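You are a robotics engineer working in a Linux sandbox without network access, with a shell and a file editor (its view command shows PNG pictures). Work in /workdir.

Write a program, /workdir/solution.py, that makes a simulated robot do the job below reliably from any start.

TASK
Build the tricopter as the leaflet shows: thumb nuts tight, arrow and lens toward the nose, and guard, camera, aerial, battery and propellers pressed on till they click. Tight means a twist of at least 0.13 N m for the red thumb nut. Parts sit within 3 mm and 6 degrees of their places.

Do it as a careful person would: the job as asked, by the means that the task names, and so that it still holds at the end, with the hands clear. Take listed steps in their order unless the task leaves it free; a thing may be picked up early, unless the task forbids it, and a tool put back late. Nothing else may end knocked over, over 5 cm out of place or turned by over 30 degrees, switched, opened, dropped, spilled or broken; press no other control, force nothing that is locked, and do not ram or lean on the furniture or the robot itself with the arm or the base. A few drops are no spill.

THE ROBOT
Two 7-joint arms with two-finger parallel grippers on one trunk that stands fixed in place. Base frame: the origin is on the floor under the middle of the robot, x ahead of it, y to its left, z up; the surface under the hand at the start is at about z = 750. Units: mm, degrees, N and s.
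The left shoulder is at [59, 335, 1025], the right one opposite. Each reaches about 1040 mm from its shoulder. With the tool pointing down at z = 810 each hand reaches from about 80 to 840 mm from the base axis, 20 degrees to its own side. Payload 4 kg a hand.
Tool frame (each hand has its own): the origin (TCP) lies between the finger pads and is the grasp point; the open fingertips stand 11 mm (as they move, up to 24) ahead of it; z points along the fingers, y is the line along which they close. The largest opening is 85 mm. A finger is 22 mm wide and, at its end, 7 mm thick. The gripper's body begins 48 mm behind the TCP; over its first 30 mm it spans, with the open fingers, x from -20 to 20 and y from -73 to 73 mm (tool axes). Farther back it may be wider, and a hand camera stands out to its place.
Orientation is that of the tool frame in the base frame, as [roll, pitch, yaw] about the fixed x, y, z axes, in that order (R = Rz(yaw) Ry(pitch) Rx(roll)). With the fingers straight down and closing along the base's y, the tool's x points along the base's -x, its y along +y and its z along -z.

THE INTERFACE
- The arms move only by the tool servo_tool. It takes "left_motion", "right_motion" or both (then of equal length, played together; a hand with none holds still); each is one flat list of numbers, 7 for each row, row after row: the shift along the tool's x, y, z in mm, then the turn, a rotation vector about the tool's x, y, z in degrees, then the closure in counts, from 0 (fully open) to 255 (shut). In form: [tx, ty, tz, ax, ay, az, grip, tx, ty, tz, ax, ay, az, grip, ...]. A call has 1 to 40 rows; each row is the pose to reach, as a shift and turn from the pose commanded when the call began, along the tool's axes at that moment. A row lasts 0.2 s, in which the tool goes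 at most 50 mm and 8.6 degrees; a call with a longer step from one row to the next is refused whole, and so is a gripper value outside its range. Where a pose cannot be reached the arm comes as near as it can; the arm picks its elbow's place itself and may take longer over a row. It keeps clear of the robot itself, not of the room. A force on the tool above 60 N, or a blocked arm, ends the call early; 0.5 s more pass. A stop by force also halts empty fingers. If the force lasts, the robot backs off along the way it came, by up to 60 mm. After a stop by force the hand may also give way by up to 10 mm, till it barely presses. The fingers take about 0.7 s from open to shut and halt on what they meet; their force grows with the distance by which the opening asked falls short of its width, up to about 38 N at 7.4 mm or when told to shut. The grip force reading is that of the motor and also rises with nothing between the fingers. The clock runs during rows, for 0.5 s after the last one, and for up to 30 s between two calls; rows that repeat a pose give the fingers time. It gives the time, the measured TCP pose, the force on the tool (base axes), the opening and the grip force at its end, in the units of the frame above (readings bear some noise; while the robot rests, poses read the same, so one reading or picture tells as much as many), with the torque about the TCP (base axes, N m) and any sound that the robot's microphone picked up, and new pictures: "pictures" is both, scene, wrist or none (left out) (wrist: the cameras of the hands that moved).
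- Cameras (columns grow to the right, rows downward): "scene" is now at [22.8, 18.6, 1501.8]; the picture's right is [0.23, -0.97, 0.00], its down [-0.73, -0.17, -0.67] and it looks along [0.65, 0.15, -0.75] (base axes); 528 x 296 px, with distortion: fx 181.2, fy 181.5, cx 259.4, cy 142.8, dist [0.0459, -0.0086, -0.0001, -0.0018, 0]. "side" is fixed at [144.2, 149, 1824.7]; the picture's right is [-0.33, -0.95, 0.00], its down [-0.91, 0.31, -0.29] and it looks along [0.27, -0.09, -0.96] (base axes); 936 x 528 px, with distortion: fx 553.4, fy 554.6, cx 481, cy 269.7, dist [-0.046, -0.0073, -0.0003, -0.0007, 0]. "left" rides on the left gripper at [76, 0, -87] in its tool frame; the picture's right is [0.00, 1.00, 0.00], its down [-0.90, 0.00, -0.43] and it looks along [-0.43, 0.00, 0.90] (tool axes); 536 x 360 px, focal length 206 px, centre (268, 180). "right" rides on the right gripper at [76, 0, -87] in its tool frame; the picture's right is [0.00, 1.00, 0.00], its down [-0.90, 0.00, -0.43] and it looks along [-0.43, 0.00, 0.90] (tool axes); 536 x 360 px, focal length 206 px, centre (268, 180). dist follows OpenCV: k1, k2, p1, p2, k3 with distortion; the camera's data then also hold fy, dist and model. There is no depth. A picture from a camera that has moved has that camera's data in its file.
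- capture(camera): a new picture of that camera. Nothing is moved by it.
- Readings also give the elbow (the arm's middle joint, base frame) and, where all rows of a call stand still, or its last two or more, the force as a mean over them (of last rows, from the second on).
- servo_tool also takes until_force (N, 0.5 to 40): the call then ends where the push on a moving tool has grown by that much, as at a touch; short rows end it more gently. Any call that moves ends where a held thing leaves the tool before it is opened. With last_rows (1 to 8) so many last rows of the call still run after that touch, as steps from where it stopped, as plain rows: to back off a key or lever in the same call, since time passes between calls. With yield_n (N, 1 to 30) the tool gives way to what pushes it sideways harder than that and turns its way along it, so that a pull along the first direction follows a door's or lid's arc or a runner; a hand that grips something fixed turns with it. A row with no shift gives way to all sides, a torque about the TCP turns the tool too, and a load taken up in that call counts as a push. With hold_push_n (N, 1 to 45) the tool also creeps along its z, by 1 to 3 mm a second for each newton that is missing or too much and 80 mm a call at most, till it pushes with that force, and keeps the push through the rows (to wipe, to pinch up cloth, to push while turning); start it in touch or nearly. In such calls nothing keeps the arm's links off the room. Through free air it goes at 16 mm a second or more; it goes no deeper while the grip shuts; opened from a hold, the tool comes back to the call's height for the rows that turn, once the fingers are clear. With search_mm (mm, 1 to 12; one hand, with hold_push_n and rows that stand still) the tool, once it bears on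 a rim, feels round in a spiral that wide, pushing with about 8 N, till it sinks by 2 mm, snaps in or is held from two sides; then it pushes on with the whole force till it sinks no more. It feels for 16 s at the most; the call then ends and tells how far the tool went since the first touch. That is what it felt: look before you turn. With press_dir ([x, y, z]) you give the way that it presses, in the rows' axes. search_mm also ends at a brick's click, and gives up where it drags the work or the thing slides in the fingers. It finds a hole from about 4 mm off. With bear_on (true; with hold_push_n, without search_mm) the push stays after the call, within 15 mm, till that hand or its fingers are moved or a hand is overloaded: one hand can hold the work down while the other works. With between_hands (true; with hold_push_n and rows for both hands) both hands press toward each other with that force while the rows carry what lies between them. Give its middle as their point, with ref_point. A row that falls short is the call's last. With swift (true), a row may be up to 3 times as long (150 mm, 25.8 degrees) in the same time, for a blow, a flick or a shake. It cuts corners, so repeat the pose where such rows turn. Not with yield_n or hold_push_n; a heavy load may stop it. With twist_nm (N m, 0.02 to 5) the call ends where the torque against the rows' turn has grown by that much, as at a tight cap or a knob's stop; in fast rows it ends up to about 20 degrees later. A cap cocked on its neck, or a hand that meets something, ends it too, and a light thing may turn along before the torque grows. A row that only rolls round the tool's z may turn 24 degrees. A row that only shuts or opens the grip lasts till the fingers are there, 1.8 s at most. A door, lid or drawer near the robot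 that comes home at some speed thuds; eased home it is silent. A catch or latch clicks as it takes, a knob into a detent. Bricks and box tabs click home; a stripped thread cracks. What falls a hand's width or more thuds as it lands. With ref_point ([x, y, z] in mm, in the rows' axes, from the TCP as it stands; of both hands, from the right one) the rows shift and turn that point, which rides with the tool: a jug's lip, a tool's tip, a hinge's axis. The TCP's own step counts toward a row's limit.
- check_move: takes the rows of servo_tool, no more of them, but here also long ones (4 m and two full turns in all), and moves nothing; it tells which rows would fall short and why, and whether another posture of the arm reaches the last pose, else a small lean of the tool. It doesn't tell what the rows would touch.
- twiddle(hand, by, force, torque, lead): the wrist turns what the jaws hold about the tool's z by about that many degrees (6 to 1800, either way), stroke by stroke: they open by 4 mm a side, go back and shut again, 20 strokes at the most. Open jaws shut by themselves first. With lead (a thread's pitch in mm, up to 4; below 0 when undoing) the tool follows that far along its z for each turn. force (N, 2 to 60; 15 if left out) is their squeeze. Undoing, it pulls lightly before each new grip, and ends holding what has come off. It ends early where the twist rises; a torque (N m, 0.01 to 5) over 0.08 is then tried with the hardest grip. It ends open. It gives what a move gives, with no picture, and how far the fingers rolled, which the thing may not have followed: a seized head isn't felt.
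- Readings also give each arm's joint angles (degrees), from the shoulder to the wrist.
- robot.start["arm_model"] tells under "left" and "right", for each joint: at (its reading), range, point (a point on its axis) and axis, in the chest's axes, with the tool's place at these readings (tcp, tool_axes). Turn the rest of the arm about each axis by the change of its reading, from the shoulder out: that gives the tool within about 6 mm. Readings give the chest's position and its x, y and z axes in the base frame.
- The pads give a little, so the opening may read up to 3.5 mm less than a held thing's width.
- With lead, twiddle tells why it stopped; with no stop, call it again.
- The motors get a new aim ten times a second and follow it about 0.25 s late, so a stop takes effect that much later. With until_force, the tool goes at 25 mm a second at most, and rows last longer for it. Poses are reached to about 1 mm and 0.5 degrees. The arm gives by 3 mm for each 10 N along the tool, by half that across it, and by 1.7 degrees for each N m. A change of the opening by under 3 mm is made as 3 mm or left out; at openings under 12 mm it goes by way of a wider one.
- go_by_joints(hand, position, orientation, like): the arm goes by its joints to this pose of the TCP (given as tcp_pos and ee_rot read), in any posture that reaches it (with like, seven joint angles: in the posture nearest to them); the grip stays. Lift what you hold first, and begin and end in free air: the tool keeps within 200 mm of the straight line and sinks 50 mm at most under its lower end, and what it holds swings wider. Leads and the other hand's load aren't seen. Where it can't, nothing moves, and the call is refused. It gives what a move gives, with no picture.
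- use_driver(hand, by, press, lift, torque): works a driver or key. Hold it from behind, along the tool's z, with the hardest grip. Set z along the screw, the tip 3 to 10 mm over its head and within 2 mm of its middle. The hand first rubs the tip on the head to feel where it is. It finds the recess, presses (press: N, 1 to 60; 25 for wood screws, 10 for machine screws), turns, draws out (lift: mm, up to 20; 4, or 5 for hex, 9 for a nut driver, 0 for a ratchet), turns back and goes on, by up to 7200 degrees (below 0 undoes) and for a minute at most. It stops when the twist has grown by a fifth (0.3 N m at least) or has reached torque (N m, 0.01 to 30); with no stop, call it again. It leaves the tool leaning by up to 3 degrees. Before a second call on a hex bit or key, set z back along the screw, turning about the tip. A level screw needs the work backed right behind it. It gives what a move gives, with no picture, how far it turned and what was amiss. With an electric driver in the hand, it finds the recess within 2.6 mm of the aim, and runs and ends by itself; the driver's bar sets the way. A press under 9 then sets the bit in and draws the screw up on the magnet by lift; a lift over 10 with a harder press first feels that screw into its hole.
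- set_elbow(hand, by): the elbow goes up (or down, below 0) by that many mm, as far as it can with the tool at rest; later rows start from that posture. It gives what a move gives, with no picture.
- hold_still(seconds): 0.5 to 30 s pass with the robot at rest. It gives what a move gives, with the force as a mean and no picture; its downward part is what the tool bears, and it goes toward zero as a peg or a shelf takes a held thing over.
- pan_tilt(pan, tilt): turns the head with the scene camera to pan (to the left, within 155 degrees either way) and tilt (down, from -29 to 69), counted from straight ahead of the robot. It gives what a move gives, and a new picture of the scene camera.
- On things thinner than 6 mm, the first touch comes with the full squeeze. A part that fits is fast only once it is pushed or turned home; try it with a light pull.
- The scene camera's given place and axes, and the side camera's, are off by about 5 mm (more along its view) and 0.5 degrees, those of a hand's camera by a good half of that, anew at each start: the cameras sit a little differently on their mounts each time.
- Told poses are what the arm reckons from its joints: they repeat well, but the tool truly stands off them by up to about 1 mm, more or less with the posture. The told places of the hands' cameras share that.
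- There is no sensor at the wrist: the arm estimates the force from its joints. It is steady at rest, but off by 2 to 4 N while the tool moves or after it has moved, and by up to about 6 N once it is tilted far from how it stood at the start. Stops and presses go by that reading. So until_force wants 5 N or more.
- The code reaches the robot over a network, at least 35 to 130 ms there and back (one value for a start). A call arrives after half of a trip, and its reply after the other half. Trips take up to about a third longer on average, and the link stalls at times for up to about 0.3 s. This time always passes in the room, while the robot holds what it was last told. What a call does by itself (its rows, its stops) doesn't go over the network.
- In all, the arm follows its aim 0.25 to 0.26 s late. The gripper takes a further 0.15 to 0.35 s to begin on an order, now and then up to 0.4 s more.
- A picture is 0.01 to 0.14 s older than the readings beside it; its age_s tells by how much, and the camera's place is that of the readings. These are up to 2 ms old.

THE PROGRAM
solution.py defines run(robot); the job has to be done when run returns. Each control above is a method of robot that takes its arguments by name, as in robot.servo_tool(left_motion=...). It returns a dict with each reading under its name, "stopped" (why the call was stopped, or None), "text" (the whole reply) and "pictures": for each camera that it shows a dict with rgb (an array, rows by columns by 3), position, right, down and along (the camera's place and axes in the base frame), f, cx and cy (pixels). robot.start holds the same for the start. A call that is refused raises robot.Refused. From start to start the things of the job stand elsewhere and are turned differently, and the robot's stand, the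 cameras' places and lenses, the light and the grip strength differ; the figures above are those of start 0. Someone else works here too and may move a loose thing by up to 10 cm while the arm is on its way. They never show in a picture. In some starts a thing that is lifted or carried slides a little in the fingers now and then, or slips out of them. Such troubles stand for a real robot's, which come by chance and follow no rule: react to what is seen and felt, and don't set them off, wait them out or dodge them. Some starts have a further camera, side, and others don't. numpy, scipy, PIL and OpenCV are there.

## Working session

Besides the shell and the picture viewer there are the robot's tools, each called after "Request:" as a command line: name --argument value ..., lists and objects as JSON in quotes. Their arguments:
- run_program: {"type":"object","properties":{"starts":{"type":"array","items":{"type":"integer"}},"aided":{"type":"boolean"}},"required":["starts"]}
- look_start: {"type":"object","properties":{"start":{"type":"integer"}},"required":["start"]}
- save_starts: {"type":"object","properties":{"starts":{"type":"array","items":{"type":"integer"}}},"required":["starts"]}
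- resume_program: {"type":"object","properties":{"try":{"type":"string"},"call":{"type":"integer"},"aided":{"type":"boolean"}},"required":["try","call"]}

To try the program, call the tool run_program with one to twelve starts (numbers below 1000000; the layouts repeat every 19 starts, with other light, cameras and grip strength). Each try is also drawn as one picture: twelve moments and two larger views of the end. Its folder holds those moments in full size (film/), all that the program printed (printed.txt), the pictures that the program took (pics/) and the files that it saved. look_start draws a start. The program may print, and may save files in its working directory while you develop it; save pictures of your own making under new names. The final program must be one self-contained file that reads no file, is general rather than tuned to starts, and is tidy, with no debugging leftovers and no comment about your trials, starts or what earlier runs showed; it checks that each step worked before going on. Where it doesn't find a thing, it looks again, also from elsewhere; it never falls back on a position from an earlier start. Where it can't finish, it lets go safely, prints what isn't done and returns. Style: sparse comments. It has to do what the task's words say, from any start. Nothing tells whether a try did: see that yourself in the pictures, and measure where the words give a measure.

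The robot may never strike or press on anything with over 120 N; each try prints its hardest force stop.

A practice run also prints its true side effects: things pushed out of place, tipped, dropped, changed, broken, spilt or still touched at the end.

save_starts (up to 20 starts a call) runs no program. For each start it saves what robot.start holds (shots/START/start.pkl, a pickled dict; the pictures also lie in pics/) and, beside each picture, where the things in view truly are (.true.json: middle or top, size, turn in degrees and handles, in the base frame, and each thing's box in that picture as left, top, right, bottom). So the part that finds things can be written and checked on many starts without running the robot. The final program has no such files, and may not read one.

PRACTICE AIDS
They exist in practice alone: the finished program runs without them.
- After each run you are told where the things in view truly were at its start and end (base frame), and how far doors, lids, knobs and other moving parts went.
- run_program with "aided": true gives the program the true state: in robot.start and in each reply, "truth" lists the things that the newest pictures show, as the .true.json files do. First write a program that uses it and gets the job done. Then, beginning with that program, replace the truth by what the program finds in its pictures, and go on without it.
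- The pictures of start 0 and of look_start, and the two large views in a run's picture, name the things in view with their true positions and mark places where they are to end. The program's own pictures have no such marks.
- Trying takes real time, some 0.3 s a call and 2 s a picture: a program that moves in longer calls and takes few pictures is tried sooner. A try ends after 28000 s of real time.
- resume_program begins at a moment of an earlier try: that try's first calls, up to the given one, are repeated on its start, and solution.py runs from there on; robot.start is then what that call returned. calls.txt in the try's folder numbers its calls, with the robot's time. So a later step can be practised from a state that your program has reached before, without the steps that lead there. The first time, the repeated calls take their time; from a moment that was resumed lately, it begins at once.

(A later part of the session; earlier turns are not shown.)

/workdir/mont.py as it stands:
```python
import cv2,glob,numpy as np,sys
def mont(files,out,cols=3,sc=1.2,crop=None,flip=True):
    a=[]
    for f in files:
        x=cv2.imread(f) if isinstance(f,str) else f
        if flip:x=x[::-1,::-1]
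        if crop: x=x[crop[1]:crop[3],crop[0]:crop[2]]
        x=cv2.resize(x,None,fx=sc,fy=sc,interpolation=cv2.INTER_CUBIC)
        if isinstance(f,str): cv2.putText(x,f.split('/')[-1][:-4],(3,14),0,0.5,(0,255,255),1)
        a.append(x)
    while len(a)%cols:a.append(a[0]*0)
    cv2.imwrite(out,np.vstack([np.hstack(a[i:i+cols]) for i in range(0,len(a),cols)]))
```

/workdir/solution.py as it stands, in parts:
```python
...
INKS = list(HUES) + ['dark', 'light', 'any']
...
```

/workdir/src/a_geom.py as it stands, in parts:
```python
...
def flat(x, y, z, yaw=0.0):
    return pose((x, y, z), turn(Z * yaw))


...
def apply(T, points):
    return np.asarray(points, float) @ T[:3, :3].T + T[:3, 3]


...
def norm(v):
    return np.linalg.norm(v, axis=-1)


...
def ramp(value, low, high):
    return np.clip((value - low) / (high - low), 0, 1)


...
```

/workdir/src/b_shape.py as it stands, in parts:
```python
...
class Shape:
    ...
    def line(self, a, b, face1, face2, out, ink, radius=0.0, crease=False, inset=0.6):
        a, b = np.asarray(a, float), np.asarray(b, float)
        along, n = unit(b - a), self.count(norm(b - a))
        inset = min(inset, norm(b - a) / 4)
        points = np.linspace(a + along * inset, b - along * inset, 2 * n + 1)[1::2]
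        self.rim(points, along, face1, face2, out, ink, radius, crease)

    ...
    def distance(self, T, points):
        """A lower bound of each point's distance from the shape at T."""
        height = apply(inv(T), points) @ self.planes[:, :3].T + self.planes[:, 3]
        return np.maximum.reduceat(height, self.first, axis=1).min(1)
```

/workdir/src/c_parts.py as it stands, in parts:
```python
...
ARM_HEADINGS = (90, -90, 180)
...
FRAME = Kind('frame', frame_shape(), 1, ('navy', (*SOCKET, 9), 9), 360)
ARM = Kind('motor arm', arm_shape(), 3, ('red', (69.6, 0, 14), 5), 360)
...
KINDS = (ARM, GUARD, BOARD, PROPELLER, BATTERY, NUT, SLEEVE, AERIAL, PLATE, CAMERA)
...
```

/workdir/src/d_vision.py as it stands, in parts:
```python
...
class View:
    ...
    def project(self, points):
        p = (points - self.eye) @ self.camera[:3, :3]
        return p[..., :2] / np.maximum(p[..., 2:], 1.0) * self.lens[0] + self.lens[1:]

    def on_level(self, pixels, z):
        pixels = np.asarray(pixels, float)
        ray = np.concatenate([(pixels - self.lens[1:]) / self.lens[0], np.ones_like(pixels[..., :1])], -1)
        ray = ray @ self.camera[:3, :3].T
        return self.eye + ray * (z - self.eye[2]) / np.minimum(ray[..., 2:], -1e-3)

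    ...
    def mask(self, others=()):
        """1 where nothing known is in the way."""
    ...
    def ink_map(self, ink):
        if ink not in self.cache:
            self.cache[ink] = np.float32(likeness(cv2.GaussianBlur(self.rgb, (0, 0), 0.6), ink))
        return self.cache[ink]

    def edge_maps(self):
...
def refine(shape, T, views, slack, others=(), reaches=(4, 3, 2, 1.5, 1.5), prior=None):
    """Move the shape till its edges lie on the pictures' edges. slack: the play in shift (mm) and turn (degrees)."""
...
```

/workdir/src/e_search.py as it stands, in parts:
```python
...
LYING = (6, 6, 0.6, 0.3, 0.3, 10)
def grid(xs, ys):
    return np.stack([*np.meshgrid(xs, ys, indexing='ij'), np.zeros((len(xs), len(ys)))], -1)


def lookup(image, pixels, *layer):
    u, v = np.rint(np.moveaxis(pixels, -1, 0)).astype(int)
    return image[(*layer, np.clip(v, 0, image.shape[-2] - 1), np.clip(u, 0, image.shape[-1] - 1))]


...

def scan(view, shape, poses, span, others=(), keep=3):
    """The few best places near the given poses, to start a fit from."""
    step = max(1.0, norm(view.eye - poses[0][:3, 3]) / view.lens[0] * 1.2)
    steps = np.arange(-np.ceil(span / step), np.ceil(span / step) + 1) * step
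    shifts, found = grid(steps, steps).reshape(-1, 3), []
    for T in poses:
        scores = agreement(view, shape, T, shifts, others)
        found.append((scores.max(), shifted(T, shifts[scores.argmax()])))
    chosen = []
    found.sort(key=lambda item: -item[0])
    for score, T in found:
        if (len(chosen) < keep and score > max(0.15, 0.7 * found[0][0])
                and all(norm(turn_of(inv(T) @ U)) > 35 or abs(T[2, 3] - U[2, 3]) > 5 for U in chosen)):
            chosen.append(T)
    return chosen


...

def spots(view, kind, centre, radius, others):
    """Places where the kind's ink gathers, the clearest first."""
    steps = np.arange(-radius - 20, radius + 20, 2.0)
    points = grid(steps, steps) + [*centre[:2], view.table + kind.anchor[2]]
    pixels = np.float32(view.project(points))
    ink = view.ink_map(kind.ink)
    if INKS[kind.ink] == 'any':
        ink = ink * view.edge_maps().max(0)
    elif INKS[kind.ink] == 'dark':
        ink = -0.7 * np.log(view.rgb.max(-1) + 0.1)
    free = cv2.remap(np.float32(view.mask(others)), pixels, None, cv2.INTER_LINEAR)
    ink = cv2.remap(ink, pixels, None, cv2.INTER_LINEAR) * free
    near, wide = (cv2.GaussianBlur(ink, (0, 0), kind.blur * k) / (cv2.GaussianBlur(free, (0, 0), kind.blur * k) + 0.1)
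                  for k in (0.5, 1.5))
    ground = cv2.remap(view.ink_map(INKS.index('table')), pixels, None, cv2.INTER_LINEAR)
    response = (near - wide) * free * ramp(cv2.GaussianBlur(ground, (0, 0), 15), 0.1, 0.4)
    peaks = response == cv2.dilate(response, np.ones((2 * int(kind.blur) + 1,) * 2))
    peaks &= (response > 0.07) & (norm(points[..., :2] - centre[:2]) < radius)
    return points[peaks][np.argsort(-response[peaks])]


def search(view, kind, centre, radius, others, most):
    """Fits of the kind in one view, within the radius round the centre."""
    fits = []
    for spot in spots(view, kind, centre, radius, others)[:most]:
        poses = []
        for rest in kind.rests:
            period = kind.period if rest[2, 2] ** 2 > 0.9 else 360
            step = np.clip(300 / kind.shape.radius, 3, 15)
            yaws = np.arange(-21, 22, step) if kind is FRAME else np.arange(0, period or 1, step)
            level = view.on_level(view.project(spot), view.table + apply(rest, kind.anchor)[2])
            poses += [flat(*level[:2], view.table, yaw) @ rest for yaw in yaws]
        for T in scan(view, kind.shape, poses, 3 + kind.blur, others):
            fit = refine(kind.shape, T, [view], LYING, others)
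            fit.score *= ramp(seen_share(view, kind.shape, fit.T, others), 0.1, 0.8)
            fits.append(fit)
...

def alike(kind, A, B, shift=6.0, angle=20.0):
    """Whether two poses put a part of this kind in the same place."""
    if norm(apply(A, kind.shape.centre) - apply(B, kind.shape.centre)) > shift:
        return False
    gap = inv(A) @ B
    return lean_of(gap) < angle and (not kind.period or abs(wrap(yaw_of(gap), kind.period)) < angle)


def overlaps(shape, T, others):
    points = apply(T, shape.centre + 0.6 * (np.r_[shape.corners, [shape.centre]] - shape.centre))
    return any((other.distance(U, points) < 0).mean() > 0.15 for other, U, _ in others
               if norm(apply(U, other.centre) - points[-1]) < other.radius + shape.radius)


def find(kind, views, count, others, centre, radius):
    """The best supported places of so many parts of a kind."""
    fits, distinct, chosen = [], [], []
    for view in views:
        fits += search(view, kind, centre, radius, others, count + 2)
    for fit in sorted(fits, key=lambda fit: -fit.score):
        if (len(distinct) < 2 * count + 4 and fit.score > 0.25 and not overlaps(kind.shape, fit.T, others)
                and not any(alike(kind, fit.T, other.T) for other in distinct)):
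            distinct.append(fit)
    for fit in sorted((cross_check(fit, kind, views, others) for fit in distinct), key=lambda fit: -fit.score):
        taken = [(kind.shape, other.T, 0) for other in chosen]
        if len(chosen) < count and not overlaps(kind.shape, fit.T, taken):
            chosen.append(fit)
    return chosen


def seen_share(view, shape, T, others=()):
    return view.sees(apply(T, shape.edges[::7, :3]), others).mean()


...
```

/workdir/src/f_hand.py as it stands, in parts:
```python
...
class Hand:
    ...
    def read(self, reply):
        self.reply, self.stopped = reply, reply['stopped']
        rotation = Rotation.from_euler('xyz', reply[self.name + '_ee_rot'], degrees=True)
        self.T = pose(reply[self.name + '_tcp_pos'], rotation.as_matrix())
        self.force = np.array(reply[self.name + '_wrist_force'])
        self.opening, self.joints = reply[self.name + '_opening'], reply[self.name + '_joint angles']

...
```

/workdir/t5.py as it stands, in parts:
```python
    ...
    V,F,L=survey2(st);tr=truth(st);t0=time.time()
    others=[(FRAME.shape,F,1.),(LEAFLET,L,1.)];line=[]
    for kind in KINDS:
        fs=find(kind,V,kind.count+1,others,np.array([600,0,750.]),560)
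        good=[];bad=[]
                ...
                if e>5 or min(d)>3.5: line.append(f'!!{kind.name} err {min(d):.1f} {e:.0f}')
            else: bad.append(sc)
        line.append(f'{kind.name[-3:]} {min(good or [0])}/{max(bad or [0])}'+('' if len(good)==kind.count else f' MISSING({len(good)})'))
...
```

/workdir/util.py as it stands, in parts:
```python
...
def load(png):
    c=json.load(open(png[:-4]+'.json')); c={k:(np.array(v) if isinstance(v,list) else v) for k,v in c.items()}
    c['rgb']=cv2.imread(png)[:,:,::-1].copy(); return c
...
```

```bash
cd /workdir && python - <<'EOF'
p='/workdir/src/e_search.py';s=open(p).read()
a=s.index('def spots(');b=s.index('def alike(')
s=s[:a]+'''def spots(view, kind, centre, radius, others):
    """Places where the kind's ink gathers, each with how clear it is."""
    steps = np.arange(-radius - 20, radius + 20, 2.0)
    points = grid(steps, steps) + [*centre[:2], view.table + kind.anchor[2]]
    pixels = np.float32(view.project(points))
    ink = view.ink_map(kind.ink)
    if INKS[kind.ink] == 'any':
        ink = ink * view.edge_maps().max(0)
    elif INKS[kind.ink] == 'dark':
        ink = -0.7 * np.log(view.rgb.max(-1) + 0.1)
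    ink, free, ground = (cv2.remap(np.float32(image), pixels, None, cv2.INTER_LINEAR)
                         for image in (ink, view.mask(others), view.ink_map(INKS.index('table'))))
    near, wide = (blurred(ink * free, kind.blur * k) / (blurred(free, kind.blur * k) + 0.1) for k in (0.5, 1.5))
    response = (near - wide) * free * ramp(blurred(ground, 15), 0.1, 0.4)
    peaks = response == cv2.dilate(response, np.ones((2 * int(kind.blur) + 1,) * 2))
    peaks &= (response > 0.07) & (norm(points[..., :2] - centre[:2]) < radius)
    return list(zip(points[peaks], response[peaks] * ramp(norm(points[peaks] - view.eye), 700, 250)))


def fits_at(view, kind, spot, others):
    """Fits of a part of this kind, lying in any way at about that spot."""
    poses, fits = [], []
    for rest in kind.rests:
        period = kind.period if rest[2, 2] ** 2 > 0.9 else 360
        step = np.clip(300 / kind.shape.radius, 3, 15)
        yaws = np.arange(-21, 22, step) if kind is FRAME else np.arange(0, period or 1, step)
        level = view.on_level(view.project(spot), view.table + apply(rest, kind.anchor)[2])
        poses += [flat(*level[:2], view.table, yaw) @ rest for yaw in yaws]
    for T in scan(view, kind.shape, poses, 3 + kind.blur, others):
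        fits.append(refine(kind.shape, T, [view], LYING, others))
        fits[-1].score *= ramp(seen_share(view, kind.shape, fits[-1].T, others), 0.1, 0.8)
    return fits


'''+s[b:]
s=s.replace('''    fits, distinct, chosen = [], [], []
    for view in views:
        fits += search(view, kind, centre, radius, others, count + 2)
''','''    leads = [(clear, spot, view) for view in views for spot, clear in spots(view, kind, centre, radius, others)]
    tried, fits, distinct, chosen = [], [], [], []
    for _, spot, view in sorted(leads, key=lambda lead: -lead[0]):
        if len(tried) < 4 * count + len(views) + 2 and sum(norm(spot - other) < 15 for other in tried) < 2:
            tried.append(spot)
            fits += fits_at(view, kind, spot, others)
''')
s=s.replace('''def lookup(''','''def blurred(image, sigma):
    return cv2.GaussianBlur(image, (0, 0), sigma)


def lookup(''')
s=s.replace('''    points = apply(T, shape.centre + 0.6 * (np.r_[shape.corners, [shape.centre]] - shape.centre))
    return any((other.distance(U, points) < 0).mean() > 0.15 for other, U, _ in others
               if norm(apply(U, other.centre) - points[-1]) < other.radius + shape.radius)
''','''    points = apply(T, shape.centre + 0.6 * (np.r_[shape.corners, [shape.centre]] - shape.centre))
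    return any((other.distance(U, points) < 0).mean() > 0.15 or norm(apply(U, other.centre) - points[-1])[()] < 13
               for other, U, _ in others if norm(apply(U, other.centre) - points[-1]) < other.radius + shape.radius)
'''.replace("[()] < 13"," < 11"))
s=s.replace("def scan(view, shape, poses, span, others=(), keep=3):","def scan(view, shape, poses, span, others=(), keep=4):")
open(p,'w').write(s)
s=open('t5.py').read()
s=s.replace("kind.count+1","kind.count").replace("    others=[(FRAME","    F2=find(FRAME,[V[0],V[3]],1,[],np.array([650,0,750.]),250)[0];assert norm(F2.T[:3,3]-F[:3,3])<3\n    for v in V:v.blockers=v.blockers[:1]\n    others=[(FRAME")
s=s.replace("            else: bad.append(sc)","            else: bad.append(sc);line.append(f'?{min(d or [0]):.0f}')")
open('t5.py','w').write(s)
EOF
export OMP_NUM_THREADS=1; python t5.py /tmp/r1.pkl 0 1 2 3 4 5 6 7 8 9 > /tmp/o1 & python t5.py /tmp/r2.pkl 10 11 12 13 14 15 16 17 18 > /tmp/o2; wait; cat /tmp/o1 /tmp/o2
cat > t8.py <<'EOF'
exec(open('dev.py').read())
res={**pickle.load(open('/tmp/r1.pkl','rb')),**pickle.load(open('/tmp/r2.pkl','rb'))};pickle.dump(res,open('found.pkl','wb'))
sv=pickle.load(open('sv.pkl','rb'))
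for st in range(19):
    F=sv[st][1];out=[]
    for k in KINDS:
        for T,sc in res[st,k.name]:
            P=apply(T,k.shape.edges[:,:3])*[1,1,0]+[0,0,756]
            for a in ARM_HEADINGS:
                d=ARM.shape.distance(F@flat(0,0,0,a),P).min()
                if d<12:out.append((k.name,a,round(d)))
    print(st,out,res[st,'board'][0][0][2,3].round(1))
EOF
python t8.py
```

```text
0 arm 0.7/0|ard 0.67/0|ard 0.59/0|ler 0.64/0|ery 0.75/0|nut 0.77/0|eve 0.7/0|ial 0.71/0|ate 0.94/0|era 0.84/0 30
1 arm 0.71/0|ard 0.69/0|ard 0.66/0|ler 0.69/0|ery 0.77/0|nut 0.82/0|eve 0.71/0|ial 0.6/0|ate 0.58/0|era 0.77/0 34
2 arm 0.68/0|ard 0.77/0|ard 0.43/0|ler 0.69/0|ery 0.79/0|nut 0.79/0|eve 0.58/0|ial 0.92/0|ate 0.89/0|era 0.8/0 47
3 arm 0.85/0|ard 0.73/0|ard 0.66/0|ler 0.79/0|ery 0.84/0|nut 0.94/0|eve 0.9/0|ial 0.79/0|ate 0.77/0|era 0.87/0 48
4 arm 0.78/0|ard 0.64/0|ard 0.7/0|ler 0.56/0|ery 0.87/0|nut 0.73/0|eve 0.63/0|ial 0.69/0|ate 0.87/0|era 0.85/0 45
5 arm 0.68/0|ard 0.86/0|ard 0.46/0|ler 0.51/0|ery 0.8/0|nut 0.62/0|eve 0.8/0|ial 0.79/0|ate 0.66/0|era 0.83/0 46
6 arm 0.68/0|ard 0.86/0|ard 0.72/0|ler 0.69/0|ery 0.85/0|nut 0.59/0|eve 0.93/0|ial 0.83/0|ate 0.67/0|era 0.73/0 46
7 arm 0.6/0|ard 0.73/0|ard 0.45/0|ler 0.65/0|ery 0.87/0|nut 0.55/0|eve 0.7/0|ial 0.68/0|ate 0.66/0|era 0.73/0 50
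8 arm 0.71/0|ard 0.86/0|ard 0.83/0|ler 0.69/0|ery 0.93/0|nut 0.77/0|eve 0.87/0|ial 0.71/0|ate 0.91/0|era 0.89/0 50
9 arm 0.64/0|ard 0.7/0|ard 0.76/0|ler 0.67/0|ery 0.93/0|nut 0.71/0|eve 0.86/0|ial 0.66/0|ate 0.9/0|era 0.77/0 44
10 !!motor arm err 3.8 0|arm 0.68/0|ard 0.81/0|ard 0.67/0|ler 0.76/0|ery 0.69/0|nut 0.92/0|eve 0.75/0|ial 0.78/0|ate 0.9/0|era 0.94/0 30
11 arm 0.73/0|ard 0.67/0|ard 0.69/0|ler 0.43/0|ery 0.69/0|nut 0.69/0|eve 0.81/0|ial 0.77/0|ate 0.87/0|era 0.65/0 34
12 arm 0.72/0|ard 0.8/0|ard 0.55/0|ler 0.59/0|ery 0.81/0|nut 0.79/0|eve 0.67/0|ial 0.64/0|ate 0.54/0|era 0.64/0 43
13 arm 0.7/0|ard 0.7/0|ard 0.77/0|ler 0.55/0|ery 0.96/0|nut 0.91/0|eve 0.64/0|ial 0.72/0|?17|ate 0/0.61 MISSING(0)|era 0.67/0 48
14 arm 0.71/0|ard 0.78/0|ard 0.6/0|ler 0.66/0|ery 0.87/0|nut 0.45/0|eve 0.68/0|ial 0.77/0|ate 0.9/0|era 0.69/0 45
15 arm 0.71/0|ard 0.8/0|ard 0.69/0|ler 0.8/0|ery 0.69/0|nut 0.82/0|eve 0.75/0|ial 0.84/0|ate 0.77/0|era 0.75/0 44
16 arm 0.7/0|ard 0.6/0|ard 0.47/0|ler 0.7/0|ery 0.79/0|nut 0.76/0|eve 0.76/0|ial 0.71/0|ate 0.78/0|era 0.78/0 45
17 arm 0.71/0|ard 0.6/0|ard 0.6/0|ler 0.55/0|ery 0.53/0|nut 0.52/0|eve 0.67/0|ial 0.51/0|ate 0.86/0|era 0.69/0 48
18 arm 0.72/0|ard 0.65/0|ard 0.6/0|ler 0.82/0|ery 0.75/0|nut 0.71/0|eve 0.86/0|ial 0.58/0|ate 0.6/0|?7|era 0/0.62 MISSING(0) 50
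0 [('propeller', 180, -5), ('thumb nut', -90, 7), ('sleeve', 90, -5)] 760.4
1 [('motor arm', 90, -5), ('thumb nut', 180, -1), ('sleeve', -90, -5)] 760.5
2 [('motor arm', 90, -5), ('propeller', 180, 11), ('propeller', -90, 11)] 760.1
3 [('motor arm', 90, -1), ('propeller', -90, -1)] 760.0
4 [('motor arm', 90, -5), ('motor arm', 180, 11), ('guard', -90, -2)] 760.0
5 [('propeller', 180, -5), ('thumb nut', 90, 11)] 760.0
6 [('propeller', 180, -5), ('thumb nut', 90, 3)] 760.0
7 [('motor arm', 90, 3), ('board', -90, -5), ('aerial', 180, -3)] 760.1
8 [('motor arm', 90, -4), ('camera', 180, -5)] 760.3
9 [('propeller', -90, 5), ('sleeve', 90, 10)] 760.1
10 [('aerial', -90, -5)] 760.4
11 [('sleeve', -90, 4)] 760.0
12 [('propeller', 180, 1)] 760.3
13 [('motor arm', 90, 4), ('propeller', 180, -5), ('battery', -90, -3), ('thumb nut', 90, 6)] 759.7
14 [('sleeve', 90, -5)] 759.9
15 [('aerial', 180, 6)] 759.9
16 [('motor arm', 180, 9), ('sleeve', -90, 11)] 760.5
17 [] 760.0
18 [('thumb nut', 180, 1), ('camera', -90, 6)] 759.9
```

```bash
cd /workdir && ls -la . src && cat build.sh && cat src/a_geom.py src/b_shape.py
```

```text
.:
total 292
drwxr-xr-x  7 agent agent  4096 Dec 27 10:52 .
drwxr-xr-x 22 root  root   4096 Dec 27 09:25 ..
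-rw-r--r--  1 agent agent  2222 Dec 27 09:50 ba0.py
-rw-r--r--  1 agent agent  2739 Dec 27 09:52 ba1.py
-rwxr-xr-x  1 agent agent   146 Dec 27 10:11 build.sh
-rw-r--r--  1 agent agent   341 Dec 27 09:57 cal0.pkl
-rw-r--r--  1 agent agent   176 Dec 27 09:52 cal0_left.npy
-rw-r--r--  1 agent agent  1013 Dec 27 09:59 cal1.pkl
-rw-r--r--  1 agent agent  5023 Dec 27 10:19 dev.py
-rw-r--r--  1 agent agent   546 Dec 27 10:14 exp_survey.py
-rw-r--r--  1 agent agent 68253 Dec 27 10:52 found.pkl
-rw-r--r--  1 agent agent  3143 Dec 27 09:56 fr.py
-rw-r--r--  1 agent agent  1949 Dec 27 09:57 fr2.py
-rw-r--r--  1 agent agent   835 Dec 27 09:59 gr.py
-rw-r--r--  1 agent agent  2544 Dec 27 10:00 gr2.py
-rw-r--r--  1 agent agent   558 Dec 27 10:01 jaws.pkl
-rw-r--r--  1 agent agent  2204 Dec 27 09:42 lib0.py
-rw-r--r--  1 agent agent   693 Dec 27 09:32 ls_truth.py
-rw-r--r--  1 agent agent   564 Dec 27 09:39 mont.py
-rw-r--r--  1 agent agent   457 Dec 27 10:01 mount0.pkl
drwxr-xr-x  2 agent agent  4096 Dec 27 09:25 pics
-rw-r--r--  1 agent agent  5030 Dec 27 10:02 pm.py
drwxr-xr-x 24 agent agent  4096 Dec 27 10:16 runs
drwxr-xr-x 21 agent agent  4096 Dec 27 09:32 shots
-rw-r--r--  1 agent agent 30876 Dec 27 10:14 solution.py
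drwxr-xr-x  2 agent agent  4096 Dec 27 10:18 src
drwxr-xr-x  3 agent agent  4096 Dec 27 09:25 start0
-rw-r--r--  1 agent agent 12521 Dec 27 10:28 sv.pkl
-rw-r--r--  1 agent agent   641 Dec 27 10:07 t1.py
-rw-r--r--  1 agent agent   601 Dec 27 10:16 t2.py
-rw-r--r--  1 agent agent   748 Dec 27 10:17 t3.py
-rw-r--r--  1 agent agent   960 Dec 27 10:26 t4.py
-rw-r--r--  1 agent agent  1546 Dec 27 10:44 t5.py
-rw-r--r--  1 agent agent   808 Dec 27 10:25 t6.py
-rw-r--r--  1 agent agent   867 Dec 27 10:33 t7.py
-rw-r--r--  1 agent agent   558 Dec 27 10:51 t8.py
-rw-r--r--  1 agent agent 30260 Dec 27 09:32 truth.txt
-rw-r--r--  1 agent agent  2768 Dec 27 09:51 util.py

src:
total 60
drwxr-xr-x 2 agent agent  4096 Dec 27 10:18 .
drwxr-xr-x 7 agent agent  4096 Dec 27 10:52 ..
-rw-r--r-- 1 agent agent  1994 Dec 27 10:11 a_geom.py
-rw-r--r-- 1 agent agent  5963 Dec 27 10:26 b_shape.py
-rw-r--r-- 1 agent agent 11708 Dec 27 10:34 c_parts.py
-rw-r--r-- 1 agent agent  9232 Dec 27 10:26 d_vision.py
-rw-r--r-- 1 agent agent  7917 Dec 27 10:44 e_search.py
-rw-r--r-- 1 agent agent  4334 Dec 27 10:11 f_hand.py
#!/bin/sh
cd /workdir && cat src/[a-z]_*.py $* > solution.py && python -c "import ast;ast.parse(open('solution.py').read())" && wc -l solution.py
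import functools
import itertools

import cv2
import numpy as np
from scipy.spatial import ConvexHull
from scipy.spatial.transform import Rotation

TABLE = 750.0
X, Y, Z = np.eye(3)


# ---------------------------------------------------------------- poses

def turn(vector):
    return Rotation.from_rotvec(np.asarray(vector, float), degrees=True).as_matrix()


def turn_of(rotation):
    return Rotation.from_matrix(rotation[:3, :3]).as_rotvec(degrees=True)


def pose(position=(0, 0, 0), rotation=np.eye(3)):
    T = np.eye(4)
    T[:3, :3], T[:3, 3] = rotation, position
    return T


def flat(x, y, z, yaw=0.0):
    return pose((x, y, z), turn(Z * yaw))


def shifted(T, by):
    return pose(T[:3, 3] + by, T[:3, :3])


def inv(T):
    return pose(-T[:3, :3].T @ T[:3, 3], T[:3, :3].T)


def apply(T, points):
    return np.asarray(points, float) @ T[:3, :3].T + T[:3, 3]


def heading(vector):
    return np.degrees(np.arctan2(vector[1], vector[0]))


def yaw_of(T):
    return heading(T[:3, 0])


def lean_of(T):
    return np.degrees(np.arccos(np.clip(T[2, 2], -1, 1)))


def wrap(angle, period=360.0):
    return (angle + period / 2) % period - period / 2


def norm(v):
    return np.linalg.norm(v, axis=-1)


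def unit(v):
    v = np.asarray(v, float)
    return v / np.maximum(norm(v), 1e-9)[..., None]


def ramp(value, low, high):
    return np.clip((value - low) / (high - low), 0, 1)


def rectangle(x0, x1, y0, y1):
    return np.array([(x0, y0), (x1, y0), (x1, y1), (x0, y1)], float)


def square(x, y, side):
    return rectangle(x - side / 2, x + side / 2, y - side / 2, y + side / 2)


def circle(x, y, r, n=12):
    a = np.arange(n) * 2 * np.pi / n
    return np.c_[x + r * np.cos(a), y + r * np.sin(a)]


def lifted(outline, *heights):
    return np.vstack([np.c_[outline, np.full(len(outline), z)] for z in heights])


def hull_planes(corners):
    planes = ConvexHull(corners).equations
    return planes[np.unique(planes.round(3) + 0.0, axis=0, return_index=True)[1]]


# ---------------------------------------------------------------- shapes

HUES = {'red': (358, 14), 'orange': (20, 11), 'brass': (40, 14), 'yellow': (53, 12), 'lime': (106, 22),
        'green': (143, 22), 'blue': (220, 16), 'navy': (243, 24)}
INKS = list(HUES) + ['dark', 'light', 'any', 'table']


class Shape:
    """A part as convex solids, with sample points on its edges and its coloured faces."""

    def __init__(self, pitch=1.5):
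        self.pitch, self.solids, self.rims, self.faces = pitch, [], [], []

    def count(self, length):
        return max(2, int(round(length / self.pitch)))

    def rim(self, points, along, face1, face2, out, ink, radius=0.0, crease=False):
        columns = [np.broadcast_to(c, points.shape) for c in (points, along, face1, face2, out)]
        self.rims.append(np.c_[np.hstack(columns), np.tile([INKS.index(ink), radius, crease], (len(points), 1))])

    def line(self, a, b, face1, face2, out, ink, radius=0.0, crease=False, inset=0.6):
        a, b = np.asarray(a, float), np.asarray(b, float)
        along, n = unit(b - a), self.count(norm(b - a))
        inset = min(inset, norm(b - a) / 4)
        points = np.linspace(a + along * inset, b - along * inset, 2 * n + 1)[1::2]
        self.rim(points, along, face1, face2, out, ink, radius, crease)

    def face(self, outline, z, ink, holes=()):
        low, high = outline.min(0), outline.max(0)
        step = max(1.5, np.sqrt(np.prod(high - low) / 40))
        axes = [np.linspace(a, b, 2 * self.count((b - a) * self.pitch / step) + 1)[1::2] for a, b in zip(low, high)]
        depth = lambda poly, p: cv2.pointPolygonTest(np.float32(poly), p, True)
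        points = [p for p in itertools.product(*axes)
                  if depth(outline, p) > 0.7 and all(depth(h, p) < -0.7 for h in holes)]
        if points:
            self.skin(lifted(np.array(points), z), Z, ink)

    def skin(self, points, normal, ink):
        self.faces.append(np.c_[points, np.broadcast_to(normal, points.shape), np.full(len(points), INKS.index(ink))])

    def sleeve(self, r, heights, ink):
        points = lifted(circle(0, 0, r), *heights)
        self.skin(points, unit(points * [1, 1, 0]), ink)

    def wall(self, a, b, z0, z1, ink, crease=False):
        n = unit(np.cross(np.r_[b, 0] - np.r_[a, 0], Z))
        self.line([*a, z1], [*b, z1], Z, n, n + Z, ink, crease=crease)
        self.line([*a, z0], [*b, z0], -Z, n, n - Z, ink)
        return n

    def prism(self, outline, z0, z1, ink=None, crease=False, solid=True):
        if solid:
            self.solids.append(lifted(outline, z0, z1))
        if ink:
            normals = [self.wall(a, b, z0, z1, ink, crease) for a, b in zip(outline, np.roll(outline, -1, 0))]
            for p, n1, n2 in zip(outline, normals, np.roll(normals, 1, 0)):
                if z1 - z0 > 4:
                    self.line([*p, z0], [*p, z1], n1, n2, n1 + n2, ink)

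    def mark(self, outline, z, ink):
        for a, b in zip(outline, np.roll(outline, -1, 0)):
            self.line([*a, z], [*b, z], Z, Z, unit(np.cross(np.r_[b - a, 0], Z)), ink)

    def ring(self, x, y, r, z, ink, facing=0, crease=False):
        points = lifted(circle(x, y, r, max(10, self.count(2 * np.pi * r))), z)
        radial = unit(points - [x, y, z])
        faces = (Z * facing, radial) if facing else (Z, Z)
        self.rim(points, np.cross(Z, radial), *faces, radial + Z * facing, ink, crease=crease)

    def rod(self, x, y, r, z0, z1, ink=None, ends=(-1, 1), crease=False):
        self.solids.append(lifted(circle(x, y, r), z0, z1))
        if ink:
            for end in ends:
                self.ring(x, y, r, z1 if end > 0 else z0, ink, end, crease and end > 0)
            for side in (-r, r):
                self.line([x, y, z0], [x, y, z1], 0 * Z, 0 * Z, 0 * Z, ink, side)

    def add(self, other, T):
        R = T[:3, :3]
        self.solids += [apply(T, s) for s in other.solids]
        for e in other.rims:
            self.rims.append(np.c_[apply(T, e[:, :3]), (e[:, 3:15].reshape(-1, 4, 3) @ R.T).reshape(-1, 12), e[:, 15:]])
        self.faces += [np.c_[apply(T, s[:, :3]), s[:, 3:6] @ R.T, s[:, 6]] for s in other.faces]

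    def done(self):
        self.edges = np.vstack(self.rims or [np.zeros((0, 18))])
        self.paint = np.vstack(self.faces or [np.zeros((0, 7))])
        self.corners = np.vstack(self.solids or [self.edges[:, :3]])
        self.centre = (self.corners.min(0) + self.corners.max(0)) / 2
        self.radius = norm(self.corners - self.centre).max()
        planes = [hull_planes(s) for s in self.solids]
        self.first = np.cumsum([0] + [len(p) for p in planes])[:-1]
        self.planes = np.vstack(planes or [np.zeros((0, 4))])
        return self

    def hides(self, T, points, eye, margin):
        """Which points are hidden from the eye by this shape at T, grown by margin."""
        hidden = np.zeros(len(points), bool)
        back = inv(T)
        p, e = apply(back, points), apply(back, eye)
        ray = e - p
        share = np.clip(((self.centre - p) * ray).sum(1) / (ray * ray).sum(1), 0, 1)
        near = norm(p + ray * share[:, None] - self.centre) < self.radius + max(margin, 0)
        if near.any() and len(self.planes):
            height = p[near] @ self.planes[:, :3].T + self.planes[:, 3] - margin
            slope = ray[near] @ self.planes[:, :3].T
            t = -height / np.where(abs(slope) < 1e-9, 1e-9, slope)
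            enter = np.maximum.reduceat(np.where(slope <= -1e-9, t, 0.0), self.first, axis=1)
            leave = np.minimum.reduceat(np.where(slope > -1e-9, t, 1.0), self.first, axis=1)
            hidden[near] = (np.maximum(enter, 0) < np.minimum(leave, 1)).any(1)
        return hidden

    def distance(self, T, points):
        """A lower bound of each point's distance from the shape at T."""
        height = apply(inv(T), points) @ self.planes[:, :3].T + self.planes[:, 3]
        return np.maximum.reduceat(height, self.first, axis=1).min(1)
```

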